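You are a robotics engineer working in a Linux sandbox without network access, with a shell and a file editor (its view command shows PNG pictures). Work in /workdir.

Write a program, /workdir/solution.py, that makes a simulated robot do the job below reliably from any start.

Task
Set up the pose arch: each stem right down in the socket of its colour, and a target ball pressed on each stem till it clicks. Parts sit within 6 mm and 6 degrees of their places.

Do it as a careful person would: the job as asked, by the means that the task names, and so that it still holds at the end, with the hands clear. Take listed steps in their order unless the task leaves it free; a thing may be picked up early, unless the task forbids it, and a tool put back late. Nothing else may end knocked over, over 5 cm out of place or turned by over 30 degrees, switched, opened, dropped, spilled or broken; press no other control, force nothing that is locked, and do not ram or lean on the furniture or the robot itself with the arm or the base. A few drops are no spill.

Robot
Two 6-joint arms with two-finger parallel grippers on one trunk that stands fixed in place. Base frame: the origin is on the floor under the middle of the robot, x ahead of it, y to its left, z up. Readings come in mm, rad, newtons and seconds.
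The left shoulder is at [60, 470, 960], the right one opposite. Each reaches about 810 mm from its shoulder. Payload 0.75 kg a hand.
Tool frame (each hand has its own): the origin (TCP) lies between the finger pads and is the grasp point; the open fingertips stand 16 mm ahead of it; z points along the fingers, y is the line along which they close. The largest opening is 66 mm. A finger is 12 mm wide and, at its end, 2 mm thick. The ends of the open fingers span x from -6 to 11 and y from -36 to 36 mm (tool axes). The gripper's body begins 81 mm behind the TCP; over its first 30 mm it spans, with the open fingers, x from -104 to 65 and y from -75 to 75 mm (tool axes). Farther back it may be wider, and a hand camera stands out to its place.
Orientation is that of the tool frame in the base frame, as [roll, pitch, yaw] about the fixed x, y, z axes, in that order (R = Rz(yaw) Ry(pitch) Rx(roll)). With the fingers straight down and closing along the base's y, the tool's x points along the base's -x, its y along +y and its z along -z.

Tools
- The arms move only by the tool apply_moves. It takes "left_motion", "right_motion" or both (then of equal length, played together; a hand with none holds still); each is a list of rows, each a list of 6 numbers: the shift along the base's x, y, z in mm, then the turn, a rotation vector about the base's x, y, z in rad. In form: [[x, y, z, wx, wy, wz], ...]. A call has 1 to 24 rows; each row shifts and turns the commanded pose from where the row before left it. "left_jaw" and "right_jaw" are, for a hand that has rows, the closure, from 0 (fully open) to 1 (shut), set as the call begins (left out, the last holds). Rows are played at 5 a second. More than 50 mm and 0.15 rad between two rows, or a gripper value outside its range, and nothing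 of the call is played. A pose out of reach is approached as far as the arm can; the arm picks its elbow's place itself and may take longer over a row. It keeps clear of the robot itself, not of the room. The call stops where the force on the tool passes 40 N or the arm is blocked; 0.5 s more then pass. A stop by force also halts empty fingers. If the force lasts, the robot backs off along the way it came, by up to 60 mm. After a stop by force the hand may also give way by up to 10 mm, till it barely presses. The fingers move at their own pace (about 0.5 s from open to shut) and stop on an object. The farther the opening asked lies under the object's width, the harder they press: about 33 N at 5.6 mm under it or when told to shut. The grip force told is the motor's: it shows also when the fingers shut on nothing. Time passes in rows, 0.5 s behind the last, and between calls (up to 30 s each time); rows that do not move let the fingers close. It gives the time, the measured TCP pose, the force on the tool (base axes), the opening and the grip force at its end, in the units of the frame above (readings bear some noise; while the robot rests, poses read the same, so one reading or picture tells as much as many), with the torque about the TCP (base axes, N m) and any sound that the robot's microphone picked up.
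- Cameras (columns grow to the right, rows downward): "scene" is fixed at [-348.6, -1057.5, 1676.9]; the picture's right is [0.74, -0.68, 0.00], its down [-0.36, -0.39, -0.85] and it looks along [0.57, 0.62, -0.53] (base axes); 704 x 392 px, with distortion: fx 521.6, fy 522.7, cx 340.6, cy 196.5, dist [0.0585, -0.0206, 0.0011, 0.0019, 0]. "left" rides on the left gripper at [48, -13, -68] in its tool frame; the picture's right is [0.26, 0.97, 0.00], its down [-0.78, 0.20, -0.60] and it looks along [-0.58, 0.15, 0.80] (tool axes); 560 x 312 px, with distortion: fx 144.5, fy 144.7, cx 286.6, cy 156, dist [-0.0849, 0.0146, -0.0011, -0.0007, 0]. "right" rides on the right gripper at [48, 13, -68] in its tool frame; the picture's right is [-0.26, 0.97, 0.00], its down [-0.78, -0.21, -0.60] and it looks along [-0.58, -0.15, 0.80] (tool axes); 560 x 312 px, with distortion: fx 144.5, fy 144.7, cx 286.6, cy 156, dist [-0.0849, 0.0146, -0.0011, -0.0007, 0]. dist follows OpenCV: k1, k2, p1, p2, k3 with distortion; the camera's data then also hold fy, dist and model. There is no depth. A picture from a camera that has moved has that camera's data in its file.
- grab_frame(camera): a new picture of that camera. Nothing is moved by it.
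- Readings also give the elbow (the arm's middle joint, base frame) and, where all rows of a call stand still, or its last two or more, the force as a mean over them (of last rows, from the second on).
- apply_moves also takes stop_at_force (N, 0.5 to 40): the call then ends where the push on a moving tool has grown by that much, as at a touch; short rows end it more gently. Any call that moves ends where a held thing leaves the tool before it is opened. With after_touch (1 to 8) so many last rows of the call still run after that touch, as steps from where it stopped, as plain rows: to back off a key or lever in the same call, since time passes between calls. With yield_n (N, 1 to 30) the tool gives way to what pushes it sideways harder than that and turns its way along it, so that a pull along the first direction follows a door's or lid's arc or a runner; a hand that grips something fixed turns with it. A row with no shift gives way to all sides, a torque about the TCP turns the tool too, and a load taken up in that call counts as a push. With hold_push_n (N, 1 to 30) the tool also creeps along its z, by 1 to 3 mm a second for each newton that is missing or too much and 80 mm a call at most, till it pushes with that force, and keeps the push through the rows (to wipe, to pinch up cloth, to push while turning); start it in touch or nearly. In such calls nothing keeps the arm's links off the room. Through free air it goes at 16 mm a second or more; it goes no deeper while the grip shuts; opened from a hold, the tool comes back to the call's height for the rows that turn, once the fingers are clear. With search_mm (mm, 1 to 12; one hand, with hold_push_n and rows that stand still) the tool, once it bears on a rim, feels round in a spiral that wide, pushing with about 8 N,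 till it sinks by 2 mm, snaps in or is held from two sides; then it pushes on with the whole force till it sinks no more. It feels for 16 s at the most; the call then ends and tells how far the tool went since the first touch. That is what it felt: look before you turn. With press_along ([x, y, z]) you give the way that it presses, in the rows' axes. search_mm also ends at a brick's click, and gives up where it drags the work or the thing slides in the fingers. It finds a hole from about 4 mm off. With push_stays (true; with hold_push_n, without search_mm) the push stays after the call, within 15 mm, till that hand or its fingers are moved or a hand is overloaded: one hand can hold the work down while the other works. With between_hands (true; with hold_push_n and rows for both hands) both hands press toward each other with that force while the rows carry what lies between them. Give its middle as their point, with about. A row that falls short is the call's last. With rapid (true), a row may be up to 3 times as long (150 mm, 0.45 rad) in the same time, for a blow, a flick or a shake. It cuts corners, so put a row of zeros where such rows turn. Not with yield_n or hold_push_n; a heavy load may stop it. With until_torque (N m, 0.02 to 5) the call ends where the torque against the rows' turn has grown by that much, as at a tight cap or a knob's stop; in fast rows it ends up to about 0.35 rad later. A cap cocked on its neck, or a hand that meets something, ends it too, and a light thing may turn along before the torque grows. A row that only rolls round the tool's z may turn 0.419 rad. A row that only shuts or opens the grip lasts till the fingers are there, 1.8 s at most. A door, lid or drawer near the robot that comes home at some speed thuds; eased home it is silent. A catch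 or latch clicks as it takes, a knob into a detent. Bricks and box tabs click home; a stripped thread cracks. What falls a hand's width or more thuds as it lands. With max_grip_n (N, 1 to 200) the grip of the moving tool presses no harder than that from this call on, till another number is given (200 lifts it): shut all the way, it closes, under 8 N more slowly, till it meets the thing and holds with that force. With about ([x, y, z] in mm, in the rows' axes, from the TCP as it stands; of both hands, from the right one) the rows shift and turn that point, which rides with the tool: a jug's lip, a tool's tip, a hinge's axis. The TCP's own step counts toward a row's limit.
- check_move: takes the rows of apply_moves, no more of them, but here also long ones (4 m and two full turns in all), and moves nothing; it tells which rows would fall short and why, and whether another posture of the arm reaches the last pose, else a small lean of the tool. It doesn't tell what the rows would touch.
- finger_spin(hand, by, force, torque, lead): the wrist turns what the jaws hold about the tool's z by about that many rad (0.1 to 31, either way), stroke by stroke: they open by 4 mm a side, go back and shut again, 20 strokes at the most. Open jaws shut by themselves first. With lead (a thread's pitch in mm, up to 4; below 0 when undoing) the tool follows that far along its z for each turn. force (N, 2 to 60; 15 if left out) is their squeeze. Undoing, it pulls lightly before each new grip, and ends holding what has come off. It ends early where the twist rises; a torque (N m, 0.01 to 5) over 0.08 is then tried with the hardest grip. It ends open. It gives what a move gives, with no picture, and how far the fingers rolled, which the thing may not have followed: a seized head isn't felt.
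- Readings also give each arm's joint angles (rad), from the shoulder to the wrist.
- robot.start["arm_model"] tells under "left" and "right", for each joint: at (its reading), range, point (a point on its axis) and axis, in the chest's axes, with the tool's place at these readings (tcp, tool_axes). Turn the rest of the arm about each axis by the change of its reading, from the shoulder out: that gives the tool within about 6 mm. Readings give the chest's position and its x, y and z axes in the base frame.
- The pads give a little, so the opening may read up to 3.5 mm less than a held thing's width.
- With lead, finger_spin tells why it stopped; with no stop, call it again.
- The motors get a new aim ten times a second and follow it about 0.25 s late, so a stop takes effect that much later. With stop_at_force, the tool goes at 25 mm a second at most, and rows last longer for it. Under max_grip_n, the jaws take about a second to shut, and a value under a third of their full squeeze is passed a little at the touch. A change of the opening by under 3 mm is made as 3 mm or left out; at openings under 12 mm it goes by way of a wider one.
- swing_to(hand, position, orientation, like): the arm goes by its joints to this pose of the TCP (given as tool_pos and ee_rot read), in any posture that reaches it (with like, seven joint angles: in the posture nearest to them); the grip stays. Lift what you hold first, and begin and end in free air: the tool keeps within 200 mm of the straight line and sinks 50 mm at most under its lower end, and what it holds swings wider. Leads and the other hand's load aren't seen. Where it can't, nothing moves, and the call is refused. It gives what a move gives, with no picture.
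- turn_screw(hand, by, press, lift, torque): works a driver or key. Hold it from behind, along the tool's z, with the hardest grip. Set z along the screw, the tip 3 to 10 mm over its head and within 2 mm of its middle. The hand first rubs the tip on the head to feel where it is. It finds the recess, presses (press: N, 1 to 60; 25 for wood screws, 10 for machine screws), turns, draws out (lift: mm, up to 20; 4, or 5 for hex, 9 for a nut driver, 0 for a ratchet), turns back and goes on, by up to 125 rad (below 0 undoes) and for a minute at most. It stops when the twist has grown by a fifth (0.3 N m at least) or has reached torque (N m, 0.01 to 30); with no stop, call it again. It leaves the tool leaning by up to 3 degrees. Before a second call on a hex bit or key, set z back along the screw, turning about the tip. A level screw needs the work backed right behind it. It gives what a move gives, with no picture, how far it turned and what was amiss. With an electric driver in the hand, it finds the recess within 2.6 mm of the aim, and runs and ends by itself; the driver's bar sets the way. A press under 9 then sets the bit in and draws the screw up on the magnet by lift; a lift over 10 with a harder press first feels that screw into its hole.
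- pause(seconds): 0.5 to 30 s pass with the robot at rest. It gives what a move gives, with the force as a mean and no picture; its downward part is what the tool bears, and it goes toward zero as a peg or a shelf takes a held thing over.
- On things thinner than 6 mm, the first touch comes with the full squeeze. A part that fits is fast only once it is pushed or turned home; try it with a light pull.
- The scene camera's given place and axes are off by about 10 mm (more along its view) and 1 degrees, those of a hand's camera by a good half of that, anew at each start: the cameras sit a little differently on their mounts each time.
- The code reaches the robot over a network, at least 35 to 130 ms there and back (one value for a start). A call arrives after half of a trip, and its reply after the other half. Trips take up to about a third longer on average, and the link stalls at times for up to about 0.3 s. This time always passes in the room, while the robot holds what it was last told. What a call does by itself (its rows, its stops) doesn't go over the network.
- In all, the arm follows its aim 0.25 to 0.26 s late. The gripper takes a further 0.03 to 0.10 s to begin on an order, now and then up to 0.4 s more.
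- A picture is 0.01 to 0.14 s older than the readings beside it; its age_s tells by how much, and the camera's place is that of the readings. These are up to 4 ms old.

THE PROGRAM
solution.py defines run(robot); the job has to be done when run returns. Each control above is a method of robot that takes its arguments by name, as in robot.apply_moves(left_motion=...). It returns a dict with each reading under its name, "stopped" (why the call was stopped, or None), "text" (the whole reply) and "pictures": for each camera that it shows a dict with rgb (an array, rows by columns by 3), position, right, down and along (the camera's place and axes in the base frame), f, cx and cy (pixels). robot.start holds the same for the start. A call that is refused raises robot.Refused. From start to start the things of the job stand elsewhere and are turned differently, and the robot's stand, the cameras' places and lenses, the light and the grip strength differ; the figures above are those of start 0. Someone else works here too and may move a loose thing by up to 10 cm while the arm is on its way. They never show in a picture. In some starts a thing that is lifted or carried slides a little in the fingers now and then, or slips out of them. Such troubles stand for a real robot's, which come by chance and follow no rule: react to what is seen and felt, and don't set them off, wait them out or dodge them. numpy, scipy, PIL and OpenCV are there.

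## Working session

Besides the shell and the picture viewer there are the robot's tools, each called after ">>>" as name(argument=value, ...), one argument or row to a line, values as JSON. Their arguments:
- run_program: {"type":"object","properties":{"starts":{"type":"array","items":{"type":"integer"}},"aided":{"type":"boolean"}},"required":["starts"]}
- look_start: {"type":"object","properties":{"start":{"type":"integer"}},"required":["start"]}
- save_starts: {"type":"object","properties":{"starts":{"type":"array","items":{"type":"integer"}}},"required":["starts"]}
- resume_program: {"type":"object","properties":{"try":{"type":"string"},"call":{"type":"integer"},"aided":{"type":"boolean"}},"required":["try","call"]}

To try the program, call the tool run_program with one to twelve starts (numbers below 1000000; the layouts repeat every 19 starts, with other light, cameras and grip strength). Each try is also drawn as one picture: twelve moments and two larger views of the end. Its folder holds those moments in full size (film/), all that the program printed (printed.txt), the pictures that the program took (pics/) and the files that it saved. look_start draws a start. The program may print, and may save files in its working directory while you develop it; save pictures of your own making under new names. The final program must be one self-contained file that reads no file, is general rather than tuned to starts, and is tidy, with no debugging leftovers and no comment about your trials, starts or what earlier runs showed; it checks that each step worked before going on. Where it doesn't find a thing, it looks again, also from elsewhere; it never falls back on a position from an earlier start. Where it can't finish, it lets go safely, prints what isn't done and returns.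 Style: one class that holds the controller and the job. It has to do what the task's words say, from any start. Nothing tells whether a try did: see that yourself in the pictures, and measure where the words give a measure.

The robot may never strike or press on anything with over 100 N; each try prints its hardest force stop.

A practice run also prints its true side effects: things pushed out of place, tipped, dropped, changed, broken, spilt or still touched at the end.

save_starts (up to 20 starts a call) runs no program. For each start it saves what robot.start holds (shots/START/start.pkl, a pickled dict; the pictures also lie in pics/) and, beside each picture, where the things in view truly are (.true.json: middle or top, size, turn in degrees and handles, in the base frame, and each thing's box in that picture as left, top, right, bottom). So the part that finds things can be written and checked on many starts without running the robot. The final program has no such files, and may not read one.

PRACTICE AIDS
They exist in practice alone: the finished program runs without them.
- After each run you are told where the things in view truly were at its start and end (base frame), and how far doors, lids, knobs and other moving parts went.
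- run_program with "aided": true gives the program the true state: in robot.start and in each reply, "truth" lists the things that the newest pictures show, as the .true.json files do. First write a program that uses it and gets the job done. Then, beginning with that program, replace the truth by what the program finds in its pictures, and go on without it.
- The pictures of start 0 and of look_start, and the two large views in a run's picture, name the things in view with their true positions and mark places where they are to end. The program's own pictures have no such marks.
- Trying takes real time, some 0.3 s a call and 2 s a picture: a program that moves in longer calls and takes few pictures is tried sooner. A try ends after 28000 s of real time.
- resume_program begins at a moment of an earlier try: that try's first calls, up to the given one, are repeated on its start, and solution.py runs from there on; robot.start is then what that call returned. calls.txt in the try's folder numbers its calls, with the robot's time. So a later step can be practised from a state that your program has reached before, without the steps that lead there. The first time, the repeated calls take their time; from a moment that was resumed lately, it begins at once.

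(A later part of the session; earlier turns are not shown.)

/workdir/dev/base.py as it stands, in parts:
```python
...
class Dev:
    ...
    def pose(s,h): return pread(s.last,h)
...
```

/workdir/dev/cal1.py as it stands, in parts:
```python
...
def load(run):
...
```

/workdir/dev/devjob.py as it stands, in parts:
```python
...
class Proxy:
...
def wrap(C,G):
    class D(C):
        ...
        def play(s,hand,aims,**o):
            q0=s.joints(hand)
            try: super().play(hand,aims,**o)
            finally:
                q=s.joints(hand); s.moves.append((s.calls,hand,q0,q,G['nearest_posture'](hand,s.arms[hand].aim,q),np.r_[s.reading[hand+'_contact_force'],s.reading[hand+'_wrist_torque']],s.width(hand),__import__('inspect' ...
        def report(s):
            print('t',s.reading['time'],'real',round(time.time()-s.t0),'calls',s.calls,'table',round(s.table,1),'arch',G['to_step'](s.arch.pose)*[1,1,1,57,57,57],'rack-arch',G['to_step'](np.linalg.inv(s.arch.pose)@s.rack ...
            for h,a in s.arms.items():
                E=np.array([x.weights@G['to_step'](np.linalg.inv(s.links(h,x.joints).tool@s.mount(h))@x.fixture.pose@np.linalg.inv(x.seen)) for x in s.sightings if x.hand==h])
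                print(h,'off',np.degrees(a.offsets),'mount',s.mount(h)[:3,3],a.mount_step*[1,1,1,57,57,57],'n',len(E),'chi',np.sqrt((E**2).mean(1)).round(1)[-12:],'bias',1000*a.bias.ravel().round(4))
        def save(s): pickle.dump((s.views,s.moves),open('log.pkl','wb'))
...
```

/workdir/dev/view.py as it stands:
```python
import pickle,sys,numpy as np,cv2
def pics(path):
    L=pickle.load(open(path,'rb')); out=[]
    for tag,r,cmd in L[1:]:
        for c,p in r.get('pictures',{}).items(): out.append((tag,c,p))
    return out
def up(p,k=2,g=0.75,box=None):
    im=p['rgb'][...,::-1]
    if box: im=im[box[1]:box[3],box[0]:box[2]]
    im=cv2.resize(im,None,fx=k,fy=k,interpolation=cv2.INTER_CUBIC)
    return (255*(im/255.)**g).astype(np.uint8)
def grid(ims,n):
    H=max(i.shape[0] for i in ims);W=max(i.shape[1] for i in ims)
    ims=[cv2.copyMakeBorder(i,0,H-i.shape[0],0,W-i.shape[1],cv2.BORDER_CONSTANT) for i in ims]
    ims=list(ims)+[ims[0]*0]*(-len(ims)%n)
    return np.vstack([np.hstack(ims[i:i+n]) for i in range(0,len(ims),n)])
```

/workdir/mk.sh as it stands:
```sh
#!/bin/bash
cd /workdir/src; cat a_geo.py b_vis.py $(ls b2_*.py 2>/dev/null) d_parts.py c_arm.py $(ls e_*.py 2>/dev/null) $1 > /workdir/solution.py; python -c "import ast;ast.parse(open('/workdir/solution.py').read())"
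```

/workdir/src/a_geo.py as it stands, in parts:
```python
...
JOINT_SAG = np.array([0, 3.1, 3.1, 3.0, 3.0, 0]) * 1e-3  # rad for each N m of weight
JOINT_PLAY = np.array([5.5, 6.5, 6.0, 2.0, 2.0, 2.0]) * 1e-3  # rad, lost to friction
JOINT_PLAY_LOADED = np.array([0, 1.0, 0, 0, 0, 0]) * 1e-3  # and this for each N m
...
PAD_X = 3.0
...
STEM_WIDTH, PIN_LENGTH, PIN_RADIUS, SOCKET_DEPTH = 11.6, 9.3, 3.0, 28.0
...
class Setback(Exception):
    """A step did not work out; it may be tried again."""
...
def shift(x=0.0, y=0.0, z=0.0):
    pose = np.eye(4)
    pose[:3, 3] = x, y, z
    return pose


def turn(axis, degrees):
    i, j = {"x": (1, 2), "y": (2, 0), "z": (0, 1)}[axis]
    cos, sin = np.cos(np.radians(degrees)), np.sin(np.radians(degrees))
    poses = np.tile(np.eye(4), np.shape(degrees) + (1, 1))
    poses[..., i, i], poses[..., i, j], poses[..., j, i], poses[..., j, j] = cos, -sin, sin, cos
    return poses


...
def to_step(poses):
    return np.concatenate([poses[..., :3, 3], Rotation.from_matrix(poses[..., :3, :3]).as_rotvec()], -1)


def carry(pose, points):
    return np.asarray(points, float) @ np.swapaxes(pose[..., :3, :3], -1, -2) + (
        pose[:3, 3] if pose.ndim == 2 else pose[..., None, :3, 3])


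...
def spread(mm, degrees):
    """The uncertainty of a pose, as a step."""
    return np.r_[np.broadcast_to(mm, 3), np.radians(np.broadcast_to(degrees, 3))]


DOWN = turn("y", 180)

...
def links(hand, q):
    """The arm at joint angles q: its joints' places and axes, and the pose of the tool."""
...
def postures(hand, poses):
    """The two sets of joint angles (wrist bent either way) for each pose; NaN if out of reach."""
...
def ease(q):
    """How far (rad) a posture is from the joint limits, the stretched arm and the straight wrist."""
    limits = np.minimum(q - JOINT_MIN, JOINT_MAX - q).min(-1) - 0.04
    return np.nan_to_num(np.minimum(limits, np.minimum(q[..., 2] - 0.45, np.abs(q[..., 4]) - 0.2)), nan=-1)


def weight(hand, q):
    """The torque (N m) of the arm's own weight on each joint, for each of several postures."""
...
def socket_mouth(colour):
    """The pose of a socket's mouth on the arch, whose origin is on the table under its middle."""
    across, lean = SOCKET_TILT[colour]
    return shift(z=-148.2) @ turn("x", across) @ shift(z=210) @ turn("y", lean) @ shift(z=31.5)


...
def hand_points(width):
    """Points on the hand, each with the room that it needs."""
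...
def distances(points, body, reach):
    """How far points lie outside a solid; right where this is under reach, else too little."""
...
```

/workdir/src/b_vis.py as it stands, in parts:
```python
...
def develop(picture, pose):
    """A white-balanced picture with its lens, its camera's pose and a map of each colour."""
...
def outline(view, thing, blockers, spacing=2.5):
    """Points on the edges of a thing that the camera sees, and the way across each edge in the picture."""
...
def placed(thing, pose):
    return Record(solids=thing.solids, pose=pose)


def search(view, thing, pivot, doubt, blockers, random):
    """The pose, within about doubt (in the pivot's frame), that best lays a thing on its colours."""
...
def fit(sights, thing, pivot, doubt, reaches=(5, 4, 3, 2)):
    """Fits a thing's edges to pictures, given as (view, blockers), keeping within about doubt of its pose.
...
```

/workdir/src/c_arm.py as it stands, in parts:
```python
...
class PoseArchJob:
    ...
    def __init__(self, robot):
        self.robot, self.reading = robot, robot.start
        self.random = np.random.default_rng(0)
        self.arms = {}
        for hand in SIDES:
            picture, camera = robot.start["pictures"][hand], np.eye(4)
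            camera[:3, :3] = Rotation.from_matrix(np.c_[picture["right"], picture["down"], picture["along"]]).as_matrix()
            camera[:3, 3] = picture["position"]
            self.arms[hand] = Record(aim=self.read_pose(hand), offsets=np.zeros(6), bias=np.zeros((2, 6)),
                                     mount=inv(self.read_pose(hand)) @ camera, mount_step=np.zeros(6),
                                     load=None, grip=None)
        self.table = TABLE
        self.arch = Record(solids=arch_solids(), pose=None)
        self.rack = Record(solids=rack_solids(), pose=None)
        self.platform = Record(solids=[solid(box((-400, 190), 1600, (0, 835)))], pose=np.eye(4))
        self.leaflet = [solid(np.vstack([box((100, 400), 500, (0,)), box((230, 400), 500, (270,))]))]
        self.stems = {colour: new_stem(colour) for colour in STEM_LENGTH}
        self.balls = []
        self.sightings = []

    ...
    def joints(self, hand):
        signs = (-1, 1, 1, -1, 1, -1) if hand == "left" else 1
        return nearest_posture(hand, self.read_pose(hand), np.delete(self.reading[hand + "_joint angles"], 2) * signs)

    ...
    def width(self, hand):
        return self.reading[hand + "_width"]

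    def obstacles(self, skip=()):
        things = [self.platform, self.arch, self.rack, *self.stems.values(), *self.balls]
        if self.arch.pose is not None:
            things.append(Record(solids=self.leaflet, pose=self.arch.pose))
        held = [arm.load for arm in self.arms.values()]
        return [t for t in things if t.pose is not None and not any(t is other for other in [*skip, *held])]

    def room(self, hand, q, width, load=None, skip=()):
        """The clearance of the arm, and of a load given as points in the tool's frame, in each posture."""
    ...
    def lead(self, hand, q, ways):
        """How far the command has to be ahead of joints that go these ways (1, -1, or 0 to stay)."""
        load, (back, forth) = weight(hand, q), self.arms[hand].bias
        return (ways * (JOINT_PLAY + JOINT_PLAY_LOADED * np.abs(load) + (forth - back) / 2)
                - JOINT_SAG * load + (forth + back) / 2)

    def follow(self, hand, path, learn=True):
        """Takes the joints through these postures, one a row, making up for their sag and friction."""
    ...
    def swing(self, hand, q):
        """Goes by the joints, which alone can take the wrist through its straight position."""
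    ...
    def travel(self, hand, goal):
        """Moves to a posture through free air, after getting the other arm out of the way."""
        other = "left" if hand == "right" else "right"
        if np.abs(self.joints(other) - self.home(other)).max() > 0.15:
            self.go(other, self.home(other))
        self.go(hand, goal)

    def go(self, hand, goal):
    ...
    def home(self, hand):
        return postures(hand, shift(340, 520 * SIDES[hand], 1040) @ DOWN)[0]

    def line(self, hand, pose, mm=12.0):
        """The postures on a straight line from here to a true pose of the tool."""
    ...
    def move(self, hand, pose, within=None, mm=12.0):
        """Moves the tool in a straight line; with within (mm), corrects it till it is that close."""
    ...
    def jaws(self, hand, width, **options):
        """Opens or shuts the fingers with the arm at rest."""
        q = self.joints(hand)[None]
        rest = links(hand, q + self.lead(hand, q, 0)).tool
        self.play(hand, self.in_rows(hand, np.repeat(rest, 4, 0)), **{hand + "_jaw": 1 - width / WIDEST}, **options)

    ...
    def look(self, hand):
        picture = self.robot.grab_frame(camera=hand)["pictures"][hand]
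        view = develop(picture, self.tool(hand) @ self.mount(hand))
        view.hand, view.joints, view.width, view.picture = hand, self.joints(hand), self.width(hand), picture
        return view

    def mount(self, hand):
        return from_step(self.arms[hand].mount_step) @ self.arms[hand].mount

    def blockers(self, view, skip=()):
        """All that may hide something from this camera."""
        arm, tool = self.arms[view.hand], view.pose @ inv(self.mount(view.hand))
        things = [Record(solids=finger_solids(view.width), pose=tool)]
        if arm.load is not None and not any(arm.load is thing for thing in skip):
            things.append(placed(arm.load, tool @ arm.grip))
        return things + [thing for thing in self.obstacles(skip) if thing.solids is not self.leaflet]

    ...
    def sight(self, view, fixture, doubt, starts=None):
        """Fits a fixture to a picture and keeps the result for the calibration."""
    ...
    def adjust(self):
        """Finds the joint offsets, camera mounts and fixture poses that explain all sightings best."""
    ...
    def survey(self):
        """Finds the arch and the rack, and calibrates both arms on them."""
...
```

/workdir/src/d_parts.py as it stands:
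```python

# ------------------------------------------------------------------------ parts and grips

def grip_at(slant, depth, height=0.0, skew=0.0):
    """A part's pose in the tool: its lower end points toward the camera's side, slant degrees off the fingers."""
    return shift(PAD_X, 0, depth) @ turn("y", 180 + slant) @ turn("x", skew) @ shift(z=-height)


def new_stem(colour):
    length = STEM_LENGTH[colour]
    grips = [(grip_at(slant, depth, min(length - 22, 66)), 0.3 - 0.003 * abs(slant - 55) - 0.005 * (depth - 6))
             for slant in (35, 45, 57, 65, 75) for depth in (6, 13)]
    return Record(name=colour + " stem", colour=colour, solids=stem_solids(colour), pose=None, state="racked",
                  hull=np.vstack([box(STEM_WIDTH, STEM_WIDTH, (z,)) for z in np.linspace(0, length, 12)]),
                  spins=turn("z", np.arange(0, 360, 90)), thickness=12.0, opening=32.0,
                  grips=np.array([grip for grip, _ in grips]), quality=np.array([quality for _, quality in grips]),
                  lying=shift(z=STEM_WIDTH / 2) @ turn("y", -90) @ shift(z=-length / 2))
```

```bash
cd /workdir; cat > /tmp/m.py <<'E'
import sys,pickle; sys.path.insert(0,'/workdir/dev')
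exec(open('/workdir/src/a_geo.py').read())
np.set_printoptions(precision=1,suppress=True,linewidth=200)
V,M=pickle.load(open(f'runs/{sys.argv[1]}/log.pkl','rb'))
for c,h,q0,q,a,F,w,by in M[int(sys.argv[2]):int(sys.argv[3])]:
    G=weight(h,q[None])[0]; T=links(h,q).tool; A=links(h,a).tool
    print(c,h[0],'q',np.array2string(q,precision=2),'dq',np.array2string((1000*(q-q0)).round()),'lag+sag',1000*(a-q+JOINT_SAG*G),'cart',A[:3,3]-T[:3,3],'F',F[:3])
E
python /tmp/m.py 008_start2 0 22; python /tmp/m.py 008_start2 30 52; python /tmp/m.py 008_start9 0 20; grep -i -c reach runs/008_start9/calls.txt; head -c 1200 runs/008_start9/calls.txt
```

```text
1 l q [ 0.19 -0.25  1.88 -0.02  1.5   0.19] dq [ 822. -442.  399.  -18.    0.  820.] lag+sag [ -3.5  -0.2  28.1  16.9 -12.4  -6.7] cart [-2.5  1.9 -2.3] F [ 5.7 -1.1  2.1]
2 r q [-0.19 -0.26  1.88  0.02  1.5  -0.19] dq [-1099.  -566.   648.    19.  -122. -1091.] lag+sag [  5.8   2.2  29.4 -19.9 -16.7   9.1] cart [-1.7 -2.  -3.4] F [7.1 0.2 3. ]
3 l q [-0.61 -0.3   2.02  0.21  1.24 -0.92] dq [ -797.   -41.   143.   231.  -258. -1101.] lag+sag [ -3.1   4.   20.1  -0.6  -5.8 -11. ] cart [-1.6 -0.2 -1.2] F [ 5.9 -3.9  3. ]
5 l q [-0.86 -0.04  1.76  0.2   1.01 -0.5 ] dq [-252.  254. -262.  -17. -225.  416.] lag+sag [-10.2  21.    5.4  11.3  -4.1  -9.8] cart [ 0.2 -4.1  0.3] F [-3.9  5.3 -2.3]
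7 l q [-0.98  0.47  1.05 -0.    1.36 -0.03] dq [-119.  510. -712. -201.  343.  472.] lag+sag [-10.4  21.1   6.3  11.2  -1.7  -0. ] cart [-2.2 -3.   2.8] F [-6.6 11.2 -4.3]
9 l q [-0.84  0.28  1.88  0.44  0.23 -0.1 ] dq [  147.  -183.   830.   444. -1124.   -77.] lag+sag [  0.9   5.6  13.3  92.9  -2.9 -95.2] cart [3.7 1.7 8.1] F [ 4.9 -7.6 -2.1]
11 l q [-1.14  0.55  1.45  0.95  0.99 -1.58] dq [ -309.   264.  -428.   512.   759. -1474.] lag+sag [ -5.4  30.3 -13.2  -9.    6.6  -0.6] cart [-0.8 -5.8  2.9] F [-2.9  8.   1.2]
13 l q [-0.55  0.56  1.27 -0.41  1.01 -0.34] dq [  591.    16.  -180. -1361.    17.  1240.] lag+sag [  1.1  33.2 -16.7   1.9  14.9   4.6] cart [ 3.6 -2.   3.7] F [-8.4  5.3 -0.5]
15 l q [ 0.19 -0.25  1.89 -0.02  1.5   0.19] dq [ 738. -812.  619.  386.  495.  529.] lag+sag [ -7.7   3.1  26.9  22.1 -13.2 -14.1] cart [-1.9  1.9 -2.9] F [6.4 0.8 2.9]
16 r q [ 0.61 -0.31  2.02 -0.21  1.24  0.91] dq [ 801.  -45.  138. -230. -260. 1105.] lag+sag [  4.3  16.3  20.8  -2.8 -10.2  11.8] cart [-0.1  0.9 -4.9] F [4.9 2.4 1.8]
18 r q [ 0.87 -0.04  1.76 -0.2   1.01  0.51] dq [ 261.  265. -262.   13. -228. -409.] lag+sag [  2.6  20.9   5.2 -13.   -6.    4.5] cart [2.9 2.  0.6] F [-4.7 -6.9 -3.7]
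20 r q [0.98 0.46 1.06 0.01 1.35 0.03] dq [ 108.  502. -704.  209.  343. -479.] lag+sag [  9.4  28.5  -1.6 -15.6  -0.2   0.4] cart [-0.1  3.5  1.4] F [ -7.6 -11.2  -4.5]
22 r q [0.81 0.28 1.88 0.12 0.21 0.06] dq [ -168.  -177.   819.   108. -1143.    29.] lag+sag [  4.5   7.3  11.1 -93.6  -5.8  93.9] cart [ 1.9 -0.3  6.7] F [ 5.6  8.2 -1.6]
24 r q [ 0.72  0.2   2.36  0.04 -0.47  0.22] dq [ -29.  -49.  163.   36. -225.    2.] lag+sag [-3.6 -6.9 10.8 -9.  -8.5  3.2] cart [ 1.6  0.2 10.7] F [ 5.4  3.2 -2.8]
26 r q [ 0.72  0.2   2.35  0.03 -0.46  0.22] dq [-1. -2. -6. -9.  4.  2.] lag+sag [-3.7 -6.7 -9.1  5.3  0.3 -4.7] cart [ 6.8  3.  16.1] F [-3.3 -0.7 -4.1]
28 r q [ 0.68  0.24  2.21  0.09 -0.24  0.23] dq [ -39.   50. -141.   59.  220.   13.] lag+sag [-1.6 12.1 -4.1  4.5 -8.3  2.5] cart [5.3 2.8 8. ] F [-5.8 -3.9  1.5]
30 r q [0.45 0.48 1.37 0.5  1.01 0.31] dq [-149.  152. -557.  235.  805.   75.] lag+sag [ -5.3  15.5 -11.1   4.8   5.5   1.9] cart [ 5.5  0.7 11.8] F [-11.   -4.7  -0.4]
32 r q [0.45 0.48 1.37 0.5  1.01 0.3 ] dq [-0.  0. -1.  1.  0. -1.] lag+sag [ -4.8  15.3 -10.4   3.7   5.2   2.7] cart [ 5.3  0.7 11.6] F [-9.6 -4.3 -1.3]
33 r q [0.45 0.48 1.37 0.5  1.01 0.3 ] dq [-0.  1. -1. -0.  1.  0.] lag+sag [-4.6 14.8 -9.2  3.9  4.5  2.5] cart [ 5.1  0.7 11.5] F [-9.  -3.7 -1.7]
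34 r q [0.45 0.48 1.37 0.5  1.01 0.3 ] dq [ 0.  0. -1. -0.  0.  0.] lag+sag [-4.7 14.4 -8.2  4.1  4.   2.1] cart [ 5.   0.6 11.4] F [-9.5 -3.4 -1.3]
35 r q [0.45 0.48 1.37 0.5  1.01 0.31] dq [ 0.  1. -3. -1.  1.  1.] lag+sag [-5.  13.3 -5.6  4.6  2.8  1. ] cart [ 4.7  0.3 11.2] F [-8.2 -3.6 -0.1]
36 r q [0.45 0.48 1.37 0.5  1.01 0.31] dq [ 0. -1.  1. -1. -2. -0.] lag+sag [-5.4 13.9 -6.4  5.3  4.8  1.3] cart [ 4.6  0.2 11.1] F [-7.1 -3.  -0.3]
45 r q [0.48 0.39 1.47 0.49 0.99 0.33] dq [-5. -8. -2.  1.  9. -0.] lag+sag [ -0.6 -11.2  -6.7   3.2  -7.    3.3] cart [ 5.2  2.5 23.9] F [ 0.3  1.9 -3.1]
46 r q [0.49 0.39 1.48 0.49 0.98 0.33] dq [  3.  -3.   1.   1. -13.  -0.] lag+sag [ 5.6 -9.3  1.8  1.9 -0.3  3.4] cart [ 0.2  3.7 19.5] F [ 6.1  2.4 -2.2]
47 r q [0.49 0.39 1.48 0.49 0.98 0.34] dq [ 0.  2. -1. -2.  4.  3.] lag+sag [ 1.3 15.  -7.4  4.1  0.7  0.7] cart [ 3.5  3.4 10.1] F [-8.7 -3.8 -0.9]
48 r q [0.49 0.39 1.47 0.49 0.98 0.34] dq [-0.  0. -1.  4.  1. -0.] lag+sag [ -2.3 -11.5  -6.7   0.4   0.2   0.8] cart [ 4.4  1.1 23.5] F [ 0.5  0.9 -2.7]
49 r q [0.49 0.39 1.47 0.49 0.98 0.33] dq [-0.  0. -1.  0.  2. -2.] lag+sag [  1.7 -11.7   4.5  -0.3  -4.    2.5] cart [ 1.6  1.6 19.7] F [ 6.6  3.6 -2.4]
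50 r q [0.49 0.42 1.5  0.5  0.94 0.32] dq [  3.  27.  24.  12. -43. -17.] lag+sag [ 4.8 16.2  7.7  2.1 -3.3 -5.5] cart [-0.   3.   4.2] F [-0.1 -0.4  2.6]
51 r q [0.49 0.41 1.5  0.5  0.94 0.32] dq [-0. -1. -1. -1.  0. -1.] lag+sag [ -2.7   4.5 -11.2   3.5   0.7  -6.1] cart [ 6.   2.3 16.9] F [-4.6 -2.9 -3.4]
52 r q [0.49 0.41 1.5  0.5  0.94 0.31] dq [-0.  1. -1.  2. -1. -1.] lag+sag [-2.6 16.8 -9.9  1.7  1.5 -4.8] cart [5.5 1.8 9.8] F [-5.2 -2.3  0.3]
53 r q [0.49 0.41 1.5  0.51 0.94 0.31] dq [-0.  0. -0.  1. -0. -1.] lag+sag [-2.2 16.8 -9.9  0.5  1.6 -3.6] cart [5.4 1.8 9.7] F [-5.6 -1.8  0.7]
54 r q [0.49 0.42 1.49 0.51 0.94 0.32] dq [ 1.  1. -2. -0. -3.  2.] lag+sag [ 0.8 15.8 -8.3  0.1  4.3 -3.4] cart [3.6 2.8 9.6] F [-3.3 -1.6  1.2]
55 r q [0.52 0.45 1.41 0.48 0.97 0.38] dq [ 32.  36. -87. -28.  30.  60.] lag+sag [  4.8  17.7 -16.6  -1.2   8.1   9. ] cart [ 3.1  5.1 11.9] F [-8.7 -6.6 -1.2]
56 r q [0.52 0.46 1.4  0.47 0.98 0.38] dq [-0.  3. -9. -3. 11.  9.] lag+sag [ -2.2  15.1 -11.    2.4  -0.7   1.4] cart [ 5.7  2.3 12. ] F [-10.8  -6.5  -1.4]
57 r q [0.52 0.45 1.4  0.48 0.97 0.39] dq [ 0. -0. -1.  2. -6.  1.] lag+sag [  0.8 -11.4 -10.9   0.8  -0.3  -2.2] cart [ 4.5  3.3 26.4] F [ 0.5  1.1 -3.7]
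58 r q [0.52 0.45 1.4  0.48 0.97 0.38] dq [-1. -2. -1.  3. -1. -7.] lag+sag [-2.  -9.7 -9.8 -3.1  6.   2.9] cart [ 4.2  1.1 24.4] F [ 5.1  3.7 -2.6]
59 r q [0.52 0.45 1.4  0.48 0.97 0.38] dq [-0.  0. -1. -4.  2.  0.] lag+sag [1.8 3.1 1.9 0.6 3.6 5. ] cart [ 0.8  2.  13.6] F [3.6 0.9 0. ]
60 r q [0.52 0.45 1.4  0.48 0.98 0.38] dq [-0. -1.  9.  4.  3. -2.] lag+sag [ 1.8  4.   3.8 -1.4  1.1  6.8] cart [ 1.1  1.6 12.3] F [3.8 2.2 1.5]
61 r q [0.52 0.45 1.4  0.48 0.98 0.39] dq [ 0.  0. -8. -3.  0. 10.] lag+sag [  1.3  16.8 -10.1   0.8  -1.5  -1.1] cart [ 4.5  3.5 10.7] F [-9.3 -5.8 -1.7]
62 r q [0.51 0.42 1.42 0.48 1.   0.38] dq [ -8. -33.  22.   1.  21.  -3.] lag+sag [ -4.7 -12.4  11.7  -1.2  -5.4  -1.5] cart [ 2.4 -2.  18.2] F [10.3  6.8 -0.2]
63 r q [0.51 0.42 1.43 0.47 0.99 0.39] dq [-1. -4.  7. -2. -9.  2.] lag+sag [ -5.3 -10.1   5.2   0.8  -1.9  -2.6] cart [ 3.2 -1.3 19.3] F [ 9.   4.5 -0.3]
64 r q [0.51 0.42 1.42 0.48 0.99 0.38] dq [-1.  2. -4.  1. -0. -1.] lag+sag [ -4.6  15.4 -11.3  -0.3   2.2  -2.7] cart [ 6.   0.7 11.4] F [-7.6 -4.8 -0.2]
65 r q [0.51 0.42 1.42 0.48 0.99 0.38] dq [-1.  1. -4. -0.  2. -2.] lag+sag [ -3.7 -11.6  -7.5  -0.    0.4   1.3] cart [ 4.8  0.5 24.6] F [-1.6 -0.5 -4.6]
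66 r q [0.51 0.42 1.42 0.47 0.99 0.38] dq [ 0.  0. -1. -1.  3.  2.] lag+sag [  0.3 -11.8  12.5   0.7  -3.9  -0.6] cart [ 0.2  0.2 17.7] F [ 8.3  4.6 -0.3]
1 l q [ 0.18 -0.26  1.89 -0.01  1.49  0.18] dq [ 858. -253.  332.  -13. -113.  847.] lag+sag [  0.3   2.1  19.   13.8 -10.    3.4] cart [-0.9  2.7 -0.2] F [ 6.2 -0.4  2.2]
2 r q [-0.19 -0.25  1.87  0.02  1.51 -0.19] dq [-1271.  -687.   898.    18.  -247. -1259.] lag+sag [ 11.2  -2.4  39.2 -23.3 -30.4  10.4] cart [-1.4 -1.2 -5. ] F [ 7.5 -0.5  3.9]
3 l q [-0.62 -0.3   2.03  0.22  1.23 -0.93] dq [ -800.   -40.   139.   233.  -260. -1103.] lag+sag [ 3.1  7.1 12.2 -5.1 -2.8 -1. ] cart [ 0.1 -0.   0.2] F [ 4.9 -2.5  2.2]
5 l q [-0.87 -0.04  1.77  0.21  1.   -0.51] dq [-249.  257. -259.  -12. -230.  411.] lag+sag [-4.3 20.1 -3.5  2.8  5.   7.3] cart [ 1.2 -3.3  3.1] F [-4.3  4.8 -1.6]
7 l q [-0.98  0.46  1.07 -0.01  1.34 -0.02] dq [-110.  502. -705. -214.  337.  498.] lag+sag [-11.7  27.4 -12.4  14.2  14.5  -5.7] cart [-2.  -3.5  5.1] F [-6.8 10.  -4.3]
9 l q [-0.43  0.32  1.82 -0.65  0.34  0.72] dq [  549.  -143.   758.  -645. -1003.   738.] lag+sag [ -1.1   2.2   7.6  39.9 -14.6 -41.1] cart [ 3.9  1.8 10.6] F [ 9.2 -4.  -2.2]
11 l q [-0.45  0.33  1.83 -0.73  0.28  0.77] dq [-25.   7.   8. -81. -56.  47.] lag+sag [ -9.7  23.9   5.6  58.3  -7.4 -55.8] cart [ 0.  -2.  -1.4] F [ 1.3 -0.1  2.8]
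13 l q [-1.04  0.68  1.89 -1.2  -1.02  0.56] dq [-380.  275.   43. -308. -844. -128.] lag+sag [-6.2 13.7  4.1 -3.  -4.3  2.1] cart [-1.1 -2.9  5.2] F [ 1.5 -0.8  3.9]
15 l q [-0.76  0.59  1.66 -1.06 -0.33  0.43] dq [ 278.  -83. -233.  140.  691. -135.] lag+sag [ 1.  14.4 -8.5 -8.   3.9  5.7] cart [ 4.2 -3.4 12.2] F [-5.3  5.   3.4]
17 l q [-0.17  0.73  1.16 -0.79  1.15  0.17] dq [ 342.   70. -301.  142.  850. -132.] lag+sag [  2.   16.3 -10.5   2.8   5.3  -9.8] cart [ 4.8  0.3 11.8] F [-11.3   1.5   0.2]
19 l q [ 0.17 -0.24  1.9  -0.    1.49  0.18] dq [ 347. -965.  743.  788.  341.    7.] lag+sag [ 4.2 -3.3  5.4  1.4  2.4 -0. ] cart [-0.5  1.4  5.4] F [ 4.  -0.4  1.6]
20 r q [ 0.6  -0.31  2.02 -0.2   1.24  0.91] dq [ 801.  -56.  150. -220. -274. 1102.] lag+sag [  9.9  19.   23.  -14.1 -13.6  16.6] cart [ 0.6  1.  -5.9] F [5.7 2.4 3.2]
22 r q [ 0.86 -0.05  1.76 -0.19  1.    0.49] dq [ 257.  264. -261.   10. -235. -419.] lag+sag [ 15.3  27.1   3.9 -25.4  -2.6  19.8] cart [ 0.8  4.6 -1.4] F [-3.1 -4.5 -1.1]
24 r q [0.98 0.46 1.05 0.02 1.36 0.02] dq [ 119.  512. -709.  211.  356. -467.] lag+sag [ 16.8  27.5   1.4 -26.5  -7.2   7.3] cart [-1.3  5.1  1.3] F [ -6.6 -10.9  -4.9]
26 r q [0.7  0.59 1.34 0.01 0.46 0.11] dq [-279.  129.  287.  -10. -900.   87.] lag+sag [  2.9  32.8   6.8 -59.5  -3.3  57.5] cart [ 3.5 -1.6 -2.6] F [0.7 1.7 4. ]
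28 r q [ 1.11  0.83  1.13 -1.24  0.98  1.71] dq [  412.   240.  -207. -1256.   524.  1599.] lag+sag [  5.3  49.  -44.4  19.3  30.4 -11.7] cart [1.  4.7 3.9] F [ -4.7 -12.3   1.7]
30 r q [0.43 0.96 0.72 0.69 1.12 0.19] dq [ -684.   124.  -410.  1931.   131. -1514.] lag+sag [ -1.4  56.2 -55.1 -13.7  24.    9.2] cart [5.9 1.1 3.8] F [-16.2  -6.6  -0.4]
32 r q [0.43 0.96 0.72 0.69 1.12 0.2 ] dq [-0.  1. -1. -0.  1.  1.] lag+sag [ -1.3  55.7 -53.7 -13.5  23.3   8.7] cart [5.8 1.1 3.7] F [-15.4  -5.8   0. ]
33 r q [0.43 0.96 0.72 0.69 1.12 0.2 ] dq [-0.  1. -1. -0.  1.  1.] lag+sag [ -1.2  55.2 -52.4 -13.2  22.6   8.2] cart [5.7 1.1 3.6] F [-15.2  -5.7  -0.2]
34 r q [0.43 0.96 0.72 0.69 1.12 0.2 ] dq [-0.  1. -2. -0.  1.  1.] lag+sag [ -0.9  54.4 -50.4 -13.   21.6   7.6] cart [5.5 1.2 3.5] F [-14.3  -5.5  -0.2]
0
1 2.8 s apply_moves
2 7.3 s apply_moves
3 9.9 s apply_moves
4 10.0 s grab_frame
5 12.2 s apply_moves
6 12.2 s grab_frame
7 14.4 s apply_moves
8 14.4 s grab_frame
9 19.1 s apply_moves
10 19.2 s grab_frame
11 20.4 s apply_moves
12 21.6 s swing_to
13 24.6 s apply_moves
14 24.6 s grab_frame
15 27.5 s apply_moves
16 29.0 s swing_to
17 31.1 s apply_moves
18 31.2 s grab_frame
19 34.7 s apply_moves
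20 37.1 s apply_moves
21 37.1 s grab_frame
22 39.3 s apply_moves
23 39.4 s grab_frame
24 41.4 s apply_moves
25 41.4 s grab_frame
26 45.5 s apply_moves
27 45.6 s grab_frame
28 49.0 s apply_moves
29 49.1 s grab_frame
30 53.0 s apply_moves
31 53.1 s grab_frame
32 54.2 s apply_moves
33 55.2 s apply_moves
34 56.2 s apply_moves
35 57.1 s apply_moves
36 58.1 s apply_moves
37 59.0 s apply_moves
38 60.0 s apply_moves
39 60.9 s apply_moves
40 61.9 s apply_moves
41 62.8 s apply_moves
42 63.8 s apply_moves
43 64.7 s apply_moves
```

```bash
cd /workdir/src; python - <<'E'
s=open('c_arm.py').read()
s=s.replace('''        for hand in SIDES:
            self.go(hand, self.home(hand))
        for hand, side''','''        for hand in SIDES:
            self.go(hand, self.home(hand))
            self.swing(hand, self.home(hand))  # from here on, the commanded pose is known
            self.arms[hand].bias[:] = 0
        for hand, side''')
s=s.replace("JOINT_PLAY + ","JOINT_PLAY + ")
open('c_arm.py','w').write(s)
s=open('a_geo.py').read()
s=s.replace("[5.5, 6.5, 6.0, 2.0, 2.0, 2.0]","[5.0, 6.5, 8.0, 2.5, 3.0, 2.5]")
s=s.replace('DOWN = turn("y", 180)','DOWN, UP = turn("y", 180), np.array([0.0, 0.0, 1.0])')
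open('a_geo.py','w').write(s)
E
cat > e_plan.py <<'E'

    # --- planning

    def options(self, hand, part, poses, grips, up, width):
        """The ways to hold a part at these poses, indexed by pose, grip, and spin and wrist.

        Each has four postures (at the part, drawn back, raised, raised and drawn back) and a merit.
        """
        tools = poses[:, None, None] @ part.spins @ inv(grips)[:, None]
        raised, back = shift(*up * self.RAISE) @ tools, shift(z=-self.BACK)
        q = self.postures(hand, np.stack([tools, tools @ back, raised, raised @ back], -3)).swapaxes(-2, -3)
        merit = np.minimum(ease(q).min(-1), 0.3) - 0.05 * (q[..., 0, 4] < 0)
        points, needs = hand_points(width)
        outer = ConvexHull(points).vertices
        low = (tools[..., 2, :3] @ points[outer].T - needs[outer]).min(-1) + tools[..., 2, 3] - self.table
        merit[~(np.ptp(q, axis=-2).max(-1) < 0.9) | (low < 0.5)[..., None]] = -1
        shape = (len(poses), len(grips), -1)
        return Record(hand=hand, part=part, width=width, q=q.reshape(shape + (4, 6)), merit=merit.reshape(shape))

    def first_clear(self, options, pose, grip, skip=()):
        """The postures of the best of the options for one pose and grip that touches nothing."""
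        q, merit = options.q[pose, grip], options.merit[pose, grip]
        near = merit - 0.02 * np.nan_to_num(np.abs(q[:, 0] - self.joints(options.hand)).sum(1))
        for k in [k for k in np.argsort(-near) if merit[k] > 0][:8]:
            if self.room(options.hand, q[k], options.width, skip=[options.part, *skip]).min() > 0:
                return q[k]
        return None

    def fitting(self, hand, part, grips, goal):
        return self.options(hand, part, goal.pose[None], grips, goal.pose[:3, 2], part.opening)

    def spots(self, part, goal):
        """Poses for laying a part on the free table, and how well it could be fitted from each."""
        poses = np.array([self.arch.pose @ shift(x, y) @ turn("z", yaw) @ part.lying
                          for x in (-215, -175, -135) for y in range(-105, 141, 35) for yaw in range(0, 360, 30)])
        points = carry(poses, part.hull).reshape(-1, 3)
        free = np.min([distances(carry(inv(thing.pose), points), body, 80)
                       for thing in self.obstacles([part]) for body in thing.solids], 0).reshape(len(poses), -1).min(1)
        poses, free = poses[free > 18], free[free > 18]
        onward = np.full(len(poses), -1.0)
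        for hand in SIDES:
            good = part.grips[part.quality > 0]
            fitting = self.fitting(hand, part, good, goal)
            works = [k for k in range(len(good)) if self.first_clear(fitting, 0, k, goal.skip) is not None]
            if works:
                taking = self.options(hand, part, poses, good[works], UP, part.opening)
                onward = np.maximum(onward, np.minimum(taking.merit.max(2), fitting.merit.max(2)[:, works]).max(1))
        return poses, np.minimum(onward, 0.005 * free)

    def plan_take(self, part, goal):
        """A hand, a grip and postures to take a part: for fitting it if that can be, else for laying it nearer."""
        taking = {hand: self.options(hand, part, part.pose[None], part.grips, UP, part.opening) for hand in SIDES}
        fitting = {hand: self.fitting(hand, part, part.grips, goal) for hand in SIDES}
        choices = [(min(taking[hand].merit[0, k].max(), fitting[hand].merit[0, k].max()), hand, k)
                   for hand in SIDES for k in np.flatnonzero(part.quality > 0)]
        for merit, hand, k in sorted(choices, key=lambda c: -c[0] - part.quality[c[2]]):
            if merit > 0.04:
                postures_ = self.first_clear(taking[hand], 0, k)
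                if postures_ is not None and self.first_clear(fitting[hand], 0, k, goal.skip) is not None:
                    return hand, part.grips[k], postures_
        poses, onward = self.spots(part, goal)
        best = np.argsort(-onward)[:90]
        choices = []
        for hand in SIDES:
            for k in np.flatnonzero(taking[hand].merit[0].max(1) > 0):
                laying = self.options(hand, part, poses[best], part.grips[k:k + 1], UP, part.opening)
                choices.append((min(taking[hand].merit[0, k].max(), np.minimum(laying.merit.max((1, 2)), onward[best]).max()), hand, k))
        for merit, hand, k in sorted(choices, key=lambda c: -c[0] - 0.5 * part.quality[c[2]]):
            postures_ = self.first_clear(taking[hand], 0, k) if merit > 0 else None
            if postures_ is not None:
                return hand, part.grips[k], postures_
        raise Setback("no hand can take the " + part.name)

    def socket(self, colour):
        return Record(pose=self.arch.pose @ socket_mouth(colour) @ shift(z=-SOCKET_DEPTH), skip=[])
E
cat > z_t2.py <<'E'

import sys,pickle,time; sys.path.insert(0,'/workdir/dev')
from devjob import wrap
S6=np.array([1,1,1,57.3,57.3,57.3])
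def run(robot):
    J=wrap(PoseArchJob,globals())(robot)
    try:
        J.survey(); J.report()
        for colour,off in (('red',0),('yellow',1.5),('green',-1.5)):
            part=J.stems[colour]; goal=J.socket(colour); t=time.time()
            hand,grip,Q=J.plan_take(part,goal); arm=J.arms[hand]
            print(colour,hand,to_step(grip)*S6,Q[0],round(time.time()-t,1))
            J.jaws(hand,part.opening); J.travel(hand,Q[1]); v=J.look(hand)
            r=J.sight(v,J.rack,spread(2.5,0.7)); print('rack',r and (r.count,r.share,to_step(inv(J.rack.pose)@r.pose)*S6))
            tool=r.pose@inv(J.rack.pose)@J.links(hand,Q[0]).tool
            J.move(hand,tool,1.0); J.jaws(hand,0); print('w',J.width(hand),J.reading[hand+'_grip_force'],to_step(inv(tool)@J.tool(hand))*S6)
            arm.load,arm.grip,part.state=part,grip,'held'
            J.move(hand,shift(z=36)@tool); J.adjust()
            def inhand(v):
                tool=v.pose@inv(J.mount(hand)); pivot=tool@shift(PAD_X,0,10); th=placed(part,tool@arm.grip); B=J.blockers(v,[part]); d=spread((4,.7,4),(1,5,1))
                th.pose=search(v,th,pivot,d,B,J.random); r=fit([(v,B)],th,pivot,d)
                g=inv(tool)@r.pose; print('inhand',r.met,r.seen,to_step(inv(arm.grip)@g)*S6,'sd',np.sqrt(np.diag(inv(r.information+np.diag(d**-2.))))*S6); arm.grip=g
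            inhand(J.look(hand))
            Q=J.first_clear(J.fitting(hand,part,arm.grip[None],goal),0,0); print(Q[0])
            J.travel(hand,Q[3]); v=J.look(hand); inhand(v)
            r=J.sight(v,J.arch,spread(2.5,0.7)); print('arch',r and (r.met,r.seen,to_step(inv(J.arch.pose)@r.pose)*S6))
            seat=r.pose@inv(J.arch.pose)@goal.pose
            spin=min(part.spins,key=lambda s:norm(to_step(inv(seat@s@inv(arm.grip))@J.tool(hand))[3:]))
            at=lambda z,x=0:seat@shift(x,0,z)@spin@inv(arm.grip)
            n=J.calls; J.move(hand,at(36,off)); J.move(hand,at(32,off),0.8); print('calls',J.calls-n); v=J.look(hand); inhand(v)
            for z in list(range(29,-19,-3)):
                J.follow(hand,J.line(hand,at(z,off),1.5)[-2:],learn=False)
                print(z,to_step(inv(seat)@J.tool(hand)@arm.grip@inv(spin))*S6,'F',seat[:3,:3].T@J.reading[hand+'_contact_force'])
            v=J.look(hand); inhand(v)
            J.jaws(hand,part.opening); arm.load=None; part.state='seated'; part.pose=seat
            J.move(hand,J.tool(hand)@shift(z=-45)); J.look(hand)
    finally: J.save()
E
cd ..; ./mk.sh z_t2.py
```

```text
(no output)
```

>>> run_program(
  starts=[13],
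  aided=true,
)

```text
start 13: the program ran to its end; ended at 193 s after 145 calls; force stops 0; side effects: none; picture: runs/009_start13/film.png
truly, at the start (base frame, mm): red stem middle [420.0, 275.0, 788.0], turned -90.0 degrees; yellow stem middle [420.0, 410.0, 798.0], turned -90.0 degrees; green stem middle [420.0, 230.0, 808.0], turned -90.0 degrees; blue stem middle [420.0, 320.0, 798.0], turned -90.0 degrees; purple stem middle [420.0, 365.0, 788.0], turned -90.0 degrees; target ball middle [472.0, -63.0, 753.0], turned -104.0 degrees; target ball middle [335.0, -58.0, 753.0], turned -52.0 degrees; target ball middle [338.0, -247.0, 753.0], turned -142.0 degrees; target ball middle [435.0, -312.0, 759.0], turned 85.0 degrees; target ball middle [613.0, -298.0, 753.0], turned -67.0 degrees
truly, at the end (base frame, mm): red stem middle [560.0, 181.0, 799.0], turned -90.0 degrees; yellow stem middle [542.0, 112.0, 842.0], turned 6.0 degrees; green stem middle [560.0, 30.0, 868.0], turned -90.0 degrees; blue stem middle [420.0, 320.0, 798.0], turned -90.0 degrees; purple stem middle [420.0, 365.0, 788.0], turned -90.0 degrees; target ball middle [472.0, -63.0, 753.0], turned -104.0 degrees; target ball middle [335.0, -58.0, 753.0], turned -52.0 degrees; target ball middle [338.0, -247.0, 753.0], turned -142.0 degrees; target ball middle [435.0, -312.0, 759.0], turned 85.0 degrees; target ball middle [613.0, -298.0, 753.0], turned -67.0 degrees; leaflet middle [767.0, 133.0, 873.0], turned -71.0 degrees
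7  6.91  0.34  0.33 -0.16] F [-2.77  3.4   6.27]
5 [-0.88  0.27  4.49  0.35  0.34 -0.28] F [-3.56  3.67  6.41]
2 [-0.86  0.14  0.57  0.31  0.37 -0.25] F [-3.93  4.31  6.86]
-1 [-0.1  -0.11 -0.4   0.25  0.13 -0.08] F [-4.65  4.95  9.97]
-4 [ 1.61 -0.32 -0.75  0.28 -0.27  0.03] F [-6.56  7.44 15.09]
-7 [ 3.   -0.67 -0.98  0.18 -0.72  0.07] F [-8.64  7.73 19.54]
-10 [ 4.19 -0.91 -1.49  0.18 -1.1   0.2 ] F [-11.6    9.41  22.86]
-13 [ 5.67 -1.28 -3.    0.11 -1.47  0.3 ] F [-14.14  12.62  25.78]
-16 [ 6.4  -1.23 -3.94  0.15 -1.6   0.51] F [-13.13  10.44  26.37]
inhand [39.  0.] [44  0] [-8.27  1.37  4.92  0.99  7.03 -0.19] sd [3.73 0.41 2.13 0.96 2.75 0.67]
green left [  58.35    0.     41.95   -0.   -123.01   -0.  ] [-0.93  0.46  2.29 -1.21 -0.84  0.41] 0.0
rack (np.float64(536.0), np.float64(0.8963210702341137), array([-0.33,  2.87,  0.8 ,  0.4 , -0.34,  0.27]))
w 11.1 25.7 [-0.1   0.3   0.51 -0.23  0.09 -0.26]
inhand [51.  0.] [70  0] [-0.08  0.35  0.09  0.18 -0.49  0.01] sd [1.83 0.52 2.83 0.89 2.72 0.69]
[-0.94  0.88  1.1  -2.01 -0.88  1.5 ]
inhand [59.  0.] [75  0] [-8.11 -1.92 -3.99 -1.06  4.39  0.01] sd [1.19 0.48 2.2  0.89 2.   0.54]
arch (array([ 6., 22., 23., 32., 18.,  2.,  0.]), array([ 8, 22, 26, 41, 19,  2,  0]), array([-0.5 ,  0.64, -0.24,  0.21, -0.14,  0.15]))
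calls 6
inhand [47.  0.] [69  0] [ 5.52  1.24  5.26  0.76 -3.27 -0.16] sd [3.55 0.49 2.76 0.91 2.16 0.62]
29 [-2.39  1.27 28.03  0.08  0.09  0.14] F [-6.52  9.73  1.58]
26 [-1.9   0.49 27.34  0.01  0.08  0.1 ] F [-6.42  9.62  0.88]
23 [-1.05 -0.18 25.18 -0.35 -0.18  0.25] F [ 0.59 -0.7   2.3 ]
20 [-1.12 -0.43 21.42 -0.29 -0.15  0.23] F [ 0.9 -0.4  3.7]
17 [-1.46 -0.06 18.03 -0.29 -0.13  0.  ] F [ 1.76 -2.22  2.3 ]
14 [-1.34  0.25 15.93 -0.2   0.05  0.16] F [-5.22  9.3   1.78]
11 [-1.44  0.22 12.14 -0.04 -0.09  0.11] F [ 3.06 -2.55  2.3 ]
8 [-1.4   0.38  8.   -0.14  0.09  0.19] F [-5.74  8.22  2.88]
5 [-1.26  0.19  6.35 -0.04 -0.06  0.1 ] F [-3.66  7.28  2.58]
2 [-1.19  0.2   4.31 -0.1  -0.05  0.18] F [0.41 0.4  2.8 ]
-1 [-1.03  0.26  2.36 -0.13 -0.14  0.13] F [-0.78  0.63  3.  ]
-4 [-0.53 -0.01  2.25 -0.18 -0.3   0.26] F [-4.12  4.    5.  ]
-7 [ 0.53 -0.9   2.12 -0.41 -0.63  0.26] F [-2.85  1.68  6.9 ]
-10 [ 1.59 -0.97  2.18 -0.45 -0.9   0.05] F [-5.86  6.74  8.79]
-13 [ 2.12 -1.08  2.18 -0.29 -1.07  0.12] F [-1.94  2.07 10.5 ]
-16 [ 2.96 -1.17  1.72 -0.11 -1.55  0.08] F [-8.68 10.21 12.28]
inhand [32.  0.] [46  0] [-3.59  0.86  5.37  0.66  3.67  0.  ] sd [3.63 0.41 2.39 0.94 2.76 0.69]
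```

```bash
cd /workdir; head -62 runs/009_start13/printed.txt | cut -c1-200; cat > dev/lib.py <<'E'
import sys,pickle,time; sys.path.insert(0,'/workdir/dev')
import glob,os
src=''.join(open(f).read() for f in ['/workdir/src/a_geo.py','/workdir/src/b_vis.py']+sorted(glob.glob('/workdir/src/b2_*.py'))+['/workdir/src/d_parts.py','/workdir/src/c_arm.py']+sorted(glob.glob('/workdir/src/e_*.py')))
open('/tmp/core.py','w').write(src); sys.path.insert(0,'/tmp')
from core import *
from view import grid,up
np.set_printoptions(precision=2,suppress=True,linewidth=200)
S6=np.array([1,1,1,57.3,57.3,57.3])
def log(run): return pickle.load(open(glob.glob(f'/workdir/runs/{run}*/log.pkl')[0],'rb'))
def view_of(d):
    v=develop(d['picture'],d['pose']); v.hand=d['hand']; v.width=d['width']; v.tool=d['pose']@inv(d['mount']); v.picture=d['picture']; return v
def draw(v,things=(),k=2,bx=(130,0,430,220),B=()):
    im=up(v.picture,k,0.7)
    for th in things:
        for u in outline(v,th,list(B)).pixels: cv2.circle(im,tuple(((u+0.5)*k-0.5).round().astype(int)),1 if k>2 else 0,(255,255,0),-1)
    return im[bx[1]*k:bx[3]*k,bx[0]*k:bx[2]*k]
def show(ims,n,f='a'): cv2.imwrite(f'/workdir/v/{f}.png',grid(ims,n))
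E
cat > /tmp/v.py <<'E'
import sys; sys.path.insert(0,'/workdir/dev')
from lib import *
V,M=log('009_start13'); print(len(V))
show([draw(view_of(d),[],2,(170,0,410,200)) for d in V[12:18]+V[24:30]],4)
E
python /tmp/v.py
```

```text
t 51.9 real 64 calls 33 table 738.1 arch [556.68  37.96 738.14   0.     0.     0.94] rack-arch [-140.15  289.16    0.      0.      0.     -0.06]
left off [0.75 0.02 0.41 0.5  2.37 1.17] mount [ 48.53 -11.87 -63.73] [-0.03  0.11  0.17  0.19  0.02  0.02] n 8 chi [0.6 0.7 0.8 0.5 0.7 0.6 1.2 0.5] bias [ 0.9  1.1  1.8 -0.4  0.4 -0.4 -0.1 -1.   2. 
right off [ 0.47  0.    0.26  1.48 -1.71 -0.43] mount [ 46.85  14.4  -69.38] [-0.04 -0.02  0.04  0.03 -0.11 -0.01] n 7 chi [1.9 1.3 0.4 0.4 0.4 1.2 1. ] bias [ 2.1  4.3 -2.7  0.2 -3.4  0.7 -1.1  2.5 -
red left [  38.56    0.     56.79   -0.   -145.01   -0.  ] [-0.22  0.4   2.06 -0.95  0.72  2.06] 0.0
rack (np.float64(293.0), np.float64(0.8371428571428572), array([-0.39,  1.89,  0.86,  0.09,  0.4 , -0.01]))
w 11.1 25.8 [ 0.56  0.76 -0.46 -0.25  0.24  0.16]
inhand [33.  9.] [42  9] [ 1.67 -0.21 -0.17 -0.44 -0.64  0.2 ] sd [0.61 0.24 0.88 0.63 0.77 0.75]
[-0.17  0.94  1.38 -1.44  1.17  2.26]
inhand [42.  7.] [61 10] [-1.78  0.82 -2.21  0.8   1.53  0.05] sd [0.82 0.3  1.25 0.66 1.09 0.72]
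arch (array([78., 46., 29., 21.,  5.,  0.,  0.]), array([83, 47, 32, 24, 10,  3,  0]), array([ 0.21,  0.78,  1.4 , -0.06, -0.01, -0.12]))
calls 4
inhand [33.  8.] [59  8] [-0.49  0.48  0.47  0.18  1.82  0.19] sd [0.93 0.31 1.17 0.7  1.86 0.74]
29 [ 0.66  1.15 28.47  0.31 -0.22 -0.05] F [-8.31 -3.07  2.72]
26 [ 0.46  0.69 25.49  0.25 -0.06 -0.13] F [-8.68 -0.95  3.89]
23 [ 0.87 -0.23 23.25 -0.11 -0.19  0.15] F [-0.79 -0.9   1.94]
20 [ 0.74 -0.16 20.83  0.01 -0.09  0.01] F [-8.28 -1.16  3.49]
17 [ 0.84 -0.2  18.7   0.12 -0.11 -0.17] F [-6.07 -1.97  5.74]
14 [ 0.81 -0.09 15.12  0.12 -0.15 -0.12] F [-8.49 -1.84  4.1 ]
11 [ 0.67 -0.09 11.57  0.11 -0.11 -0.15] F [-7.29 -2.65  4.5 ]
8 [ 0.94 -0.34  9.54  0.11 -0.08 -0.13] F [-7.07 -1.27  5.14]
5 [ 0.9  -0.28  6.04  0.1  -0.2  -0.24] F [-7.86 -0.48  5.1 ]
2 [ 0.8  -0.42  3.49  0.1  -0.19 -0.14] F [-7.46 -0.38  5.29]
-1 [ 1.01 -0.67  0.18  0.15 -0.19 -0.06] F [-7.88 -1.98  5.12]
-4 [ 1.8  -0.59  0.51 -0.01 -0.19 -0.22] F [-9.63  0.34  7.92]
-7 [ 2.16 -0.75  0.32 -0.19 -0.16 -0.35] F [-11.89   0.02  13.  ]
-10 [ 2.12 -1.03 -0.   -0.42 -0.11 -0.21] F [-14.97   0.41  15.27]
-13 [ 2.83 -1.82 -0.12 -1.06 -0.33 -0.16] F [-14.96  -0.47  16.98]
-16 [ 3.28 -1.96 -0.31 -1.23 -0.21 -0.29] F [-18.12   0.75  19.97]
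inhand [25.  3.] [41  8] [-0.2   0.27  0.36  0.17  0.66 -0.02] sd [1.03 0.34 1.2  0.69 1.3  0.74]
yellow left [  58.35    0.     41.95   -0.   -123.01   -0.  ] [ 0.31  0.56  2.02 -1.02  1.19  2.57] 0.0
rack (np.float64(201.0), np.float64(0.881578947368421), array([ 0.01,  0.67,  1.19, -0.17,  0.17, -0.06]))
w 10.8 25.9 [ 0.14 -0.1   0.36  0.03 -0.01 -0.2 ]
inhand [58.  0.] [69  0] [ 1.39  1.02 -0.61  0.67 -0.15  0.1 ] sd [1.14 0.47 2.   0.88 2.13 0.58]
[-0.89  0.73  1.74 -1.08 -0.96  0.24]
inhand [62.  0.] [73  0] [-4.08 -0.9  -3.56 -0.54  1.79 -0.19] sd [1.45 0.49 2.38 0.88 2.28 0.58]
arch (array([18., 41., 38., 18., 17.,  0.,  0.]), array([23, 44, 44, 27, 20,  0,  0]), array([ 0.39,  3.01,  0.23,  0.32, -0.44,  0.24]))
calls 4
inhand [55.  0.] [68  0] [ 1.13  0.31  4.33  0.13 -0.35 -0.03] sd [3.57 0.48 2.73 0.91 2.12 0.61]
29 [ 0.23  1.79 28.22  0.54  0.06  0.09] F [-3.89  3.47  5.45]
26 [-0.06  1.15 25.15  0.35  0.13  0.08] F [-4.49  5.55  8.57]
23 [-0.56  0.4  22.13  0.51  0.15  0.07] F [-3.72  4.04  5.92]
20 [-0.7   0.19 18.88  0.46  0.22  0.04] F [-3.34  4.67  5.78]
17 [-0.69 -0.11 16.17  0.21  0.22 -0.13] F [-2.5   2.44  5.86]
14 [-0.89  0.13 13.27  0.27  0.27 -0.21] F [-3.05  5.12  6.28]
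11 [-0.96  0.57 10.19  0.28  0.33 -0.26] F [-3.14  3.42  6.73]
8 [-0.99  0.37  6.91  0.34  0.33 -0.16] F [-2.77  3.4   6.27]
5 [-0.88  0.27  4.49  0.35  0.34 -0.28] F [-3.56  3.67  6.41]
2 [-0.86  0.14  0.57  0.31  0.37 -0.25] F [-3.93  4.31  6.86]
-1 [-0.1  -0.11 -0.4   0.25  0.13 -0.08] F [-4.65  4.95  9.97]
-4 [ 1.61 -0.32 -0.75  0.28 -0.27  0.03] F [-6.56  7.44 15.09]
-7 [ 3.   -0.67 -0.98  0.18 -0.72  0.07] F [-8.64  7.73 19.54]
-10 [ 4.19 -0.91 -1.49  0.18 -1.1   0.2 ] F [-11.6    9.41  22.86]
-13 [ 5.67 -1.28 -3.    0.11 -1.47  0.3 ] F [-14.14  12.62  25.78]
-16 [ 6.4  -1.23 -3.94  0.15 -1.6   0.51] F [-13.13  10.44  26.37]
inhand [39.  0.] [44  0] [-8.27  1.37  4.92  0.99  7.03 -0.19] sd [3.73 0.41 2.13 0.96 2.75 0.67]
green left [  58.35    0.     41.95   -0.   -123.01   -0.  ] [-0.93  0.46  2.29 -1.21 -0.84  0.41] 0.0
rack (np.float64(536.0), np.float64(0.8963210702341137), array([-0.33,  2.87,  0.8 ,  0.4 , -0.34,  0.27]))
w 11.1 25.7 [-0.1   0.3   0.51 -0.23  0.09 -0.26]
inhand [51.  0.] [70  0] [-0.08  0.35  0.09  0.18 -0.49  0.01] sd [1.83 0.52 2.83 0.89 2.72 0.69]
[-0.94  0.88  1.1  -2.01 -0.88  1.5 ]
inhand [59.  0.] [75  0] [-8.11 -1.92 -3.99 -1.06  4.39  0.01] sd [1.19 0.48 2.2  0.89 2.   0.54]
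arch (array([ 6., 22., 23., 32., 18.,  2.,  0.]), array([ 8, 22, 26, 41, 19,  2,  0]), array([-0.5 ,  0.64, -0.24,  0.21, -0.14,  0.15]))
30
```

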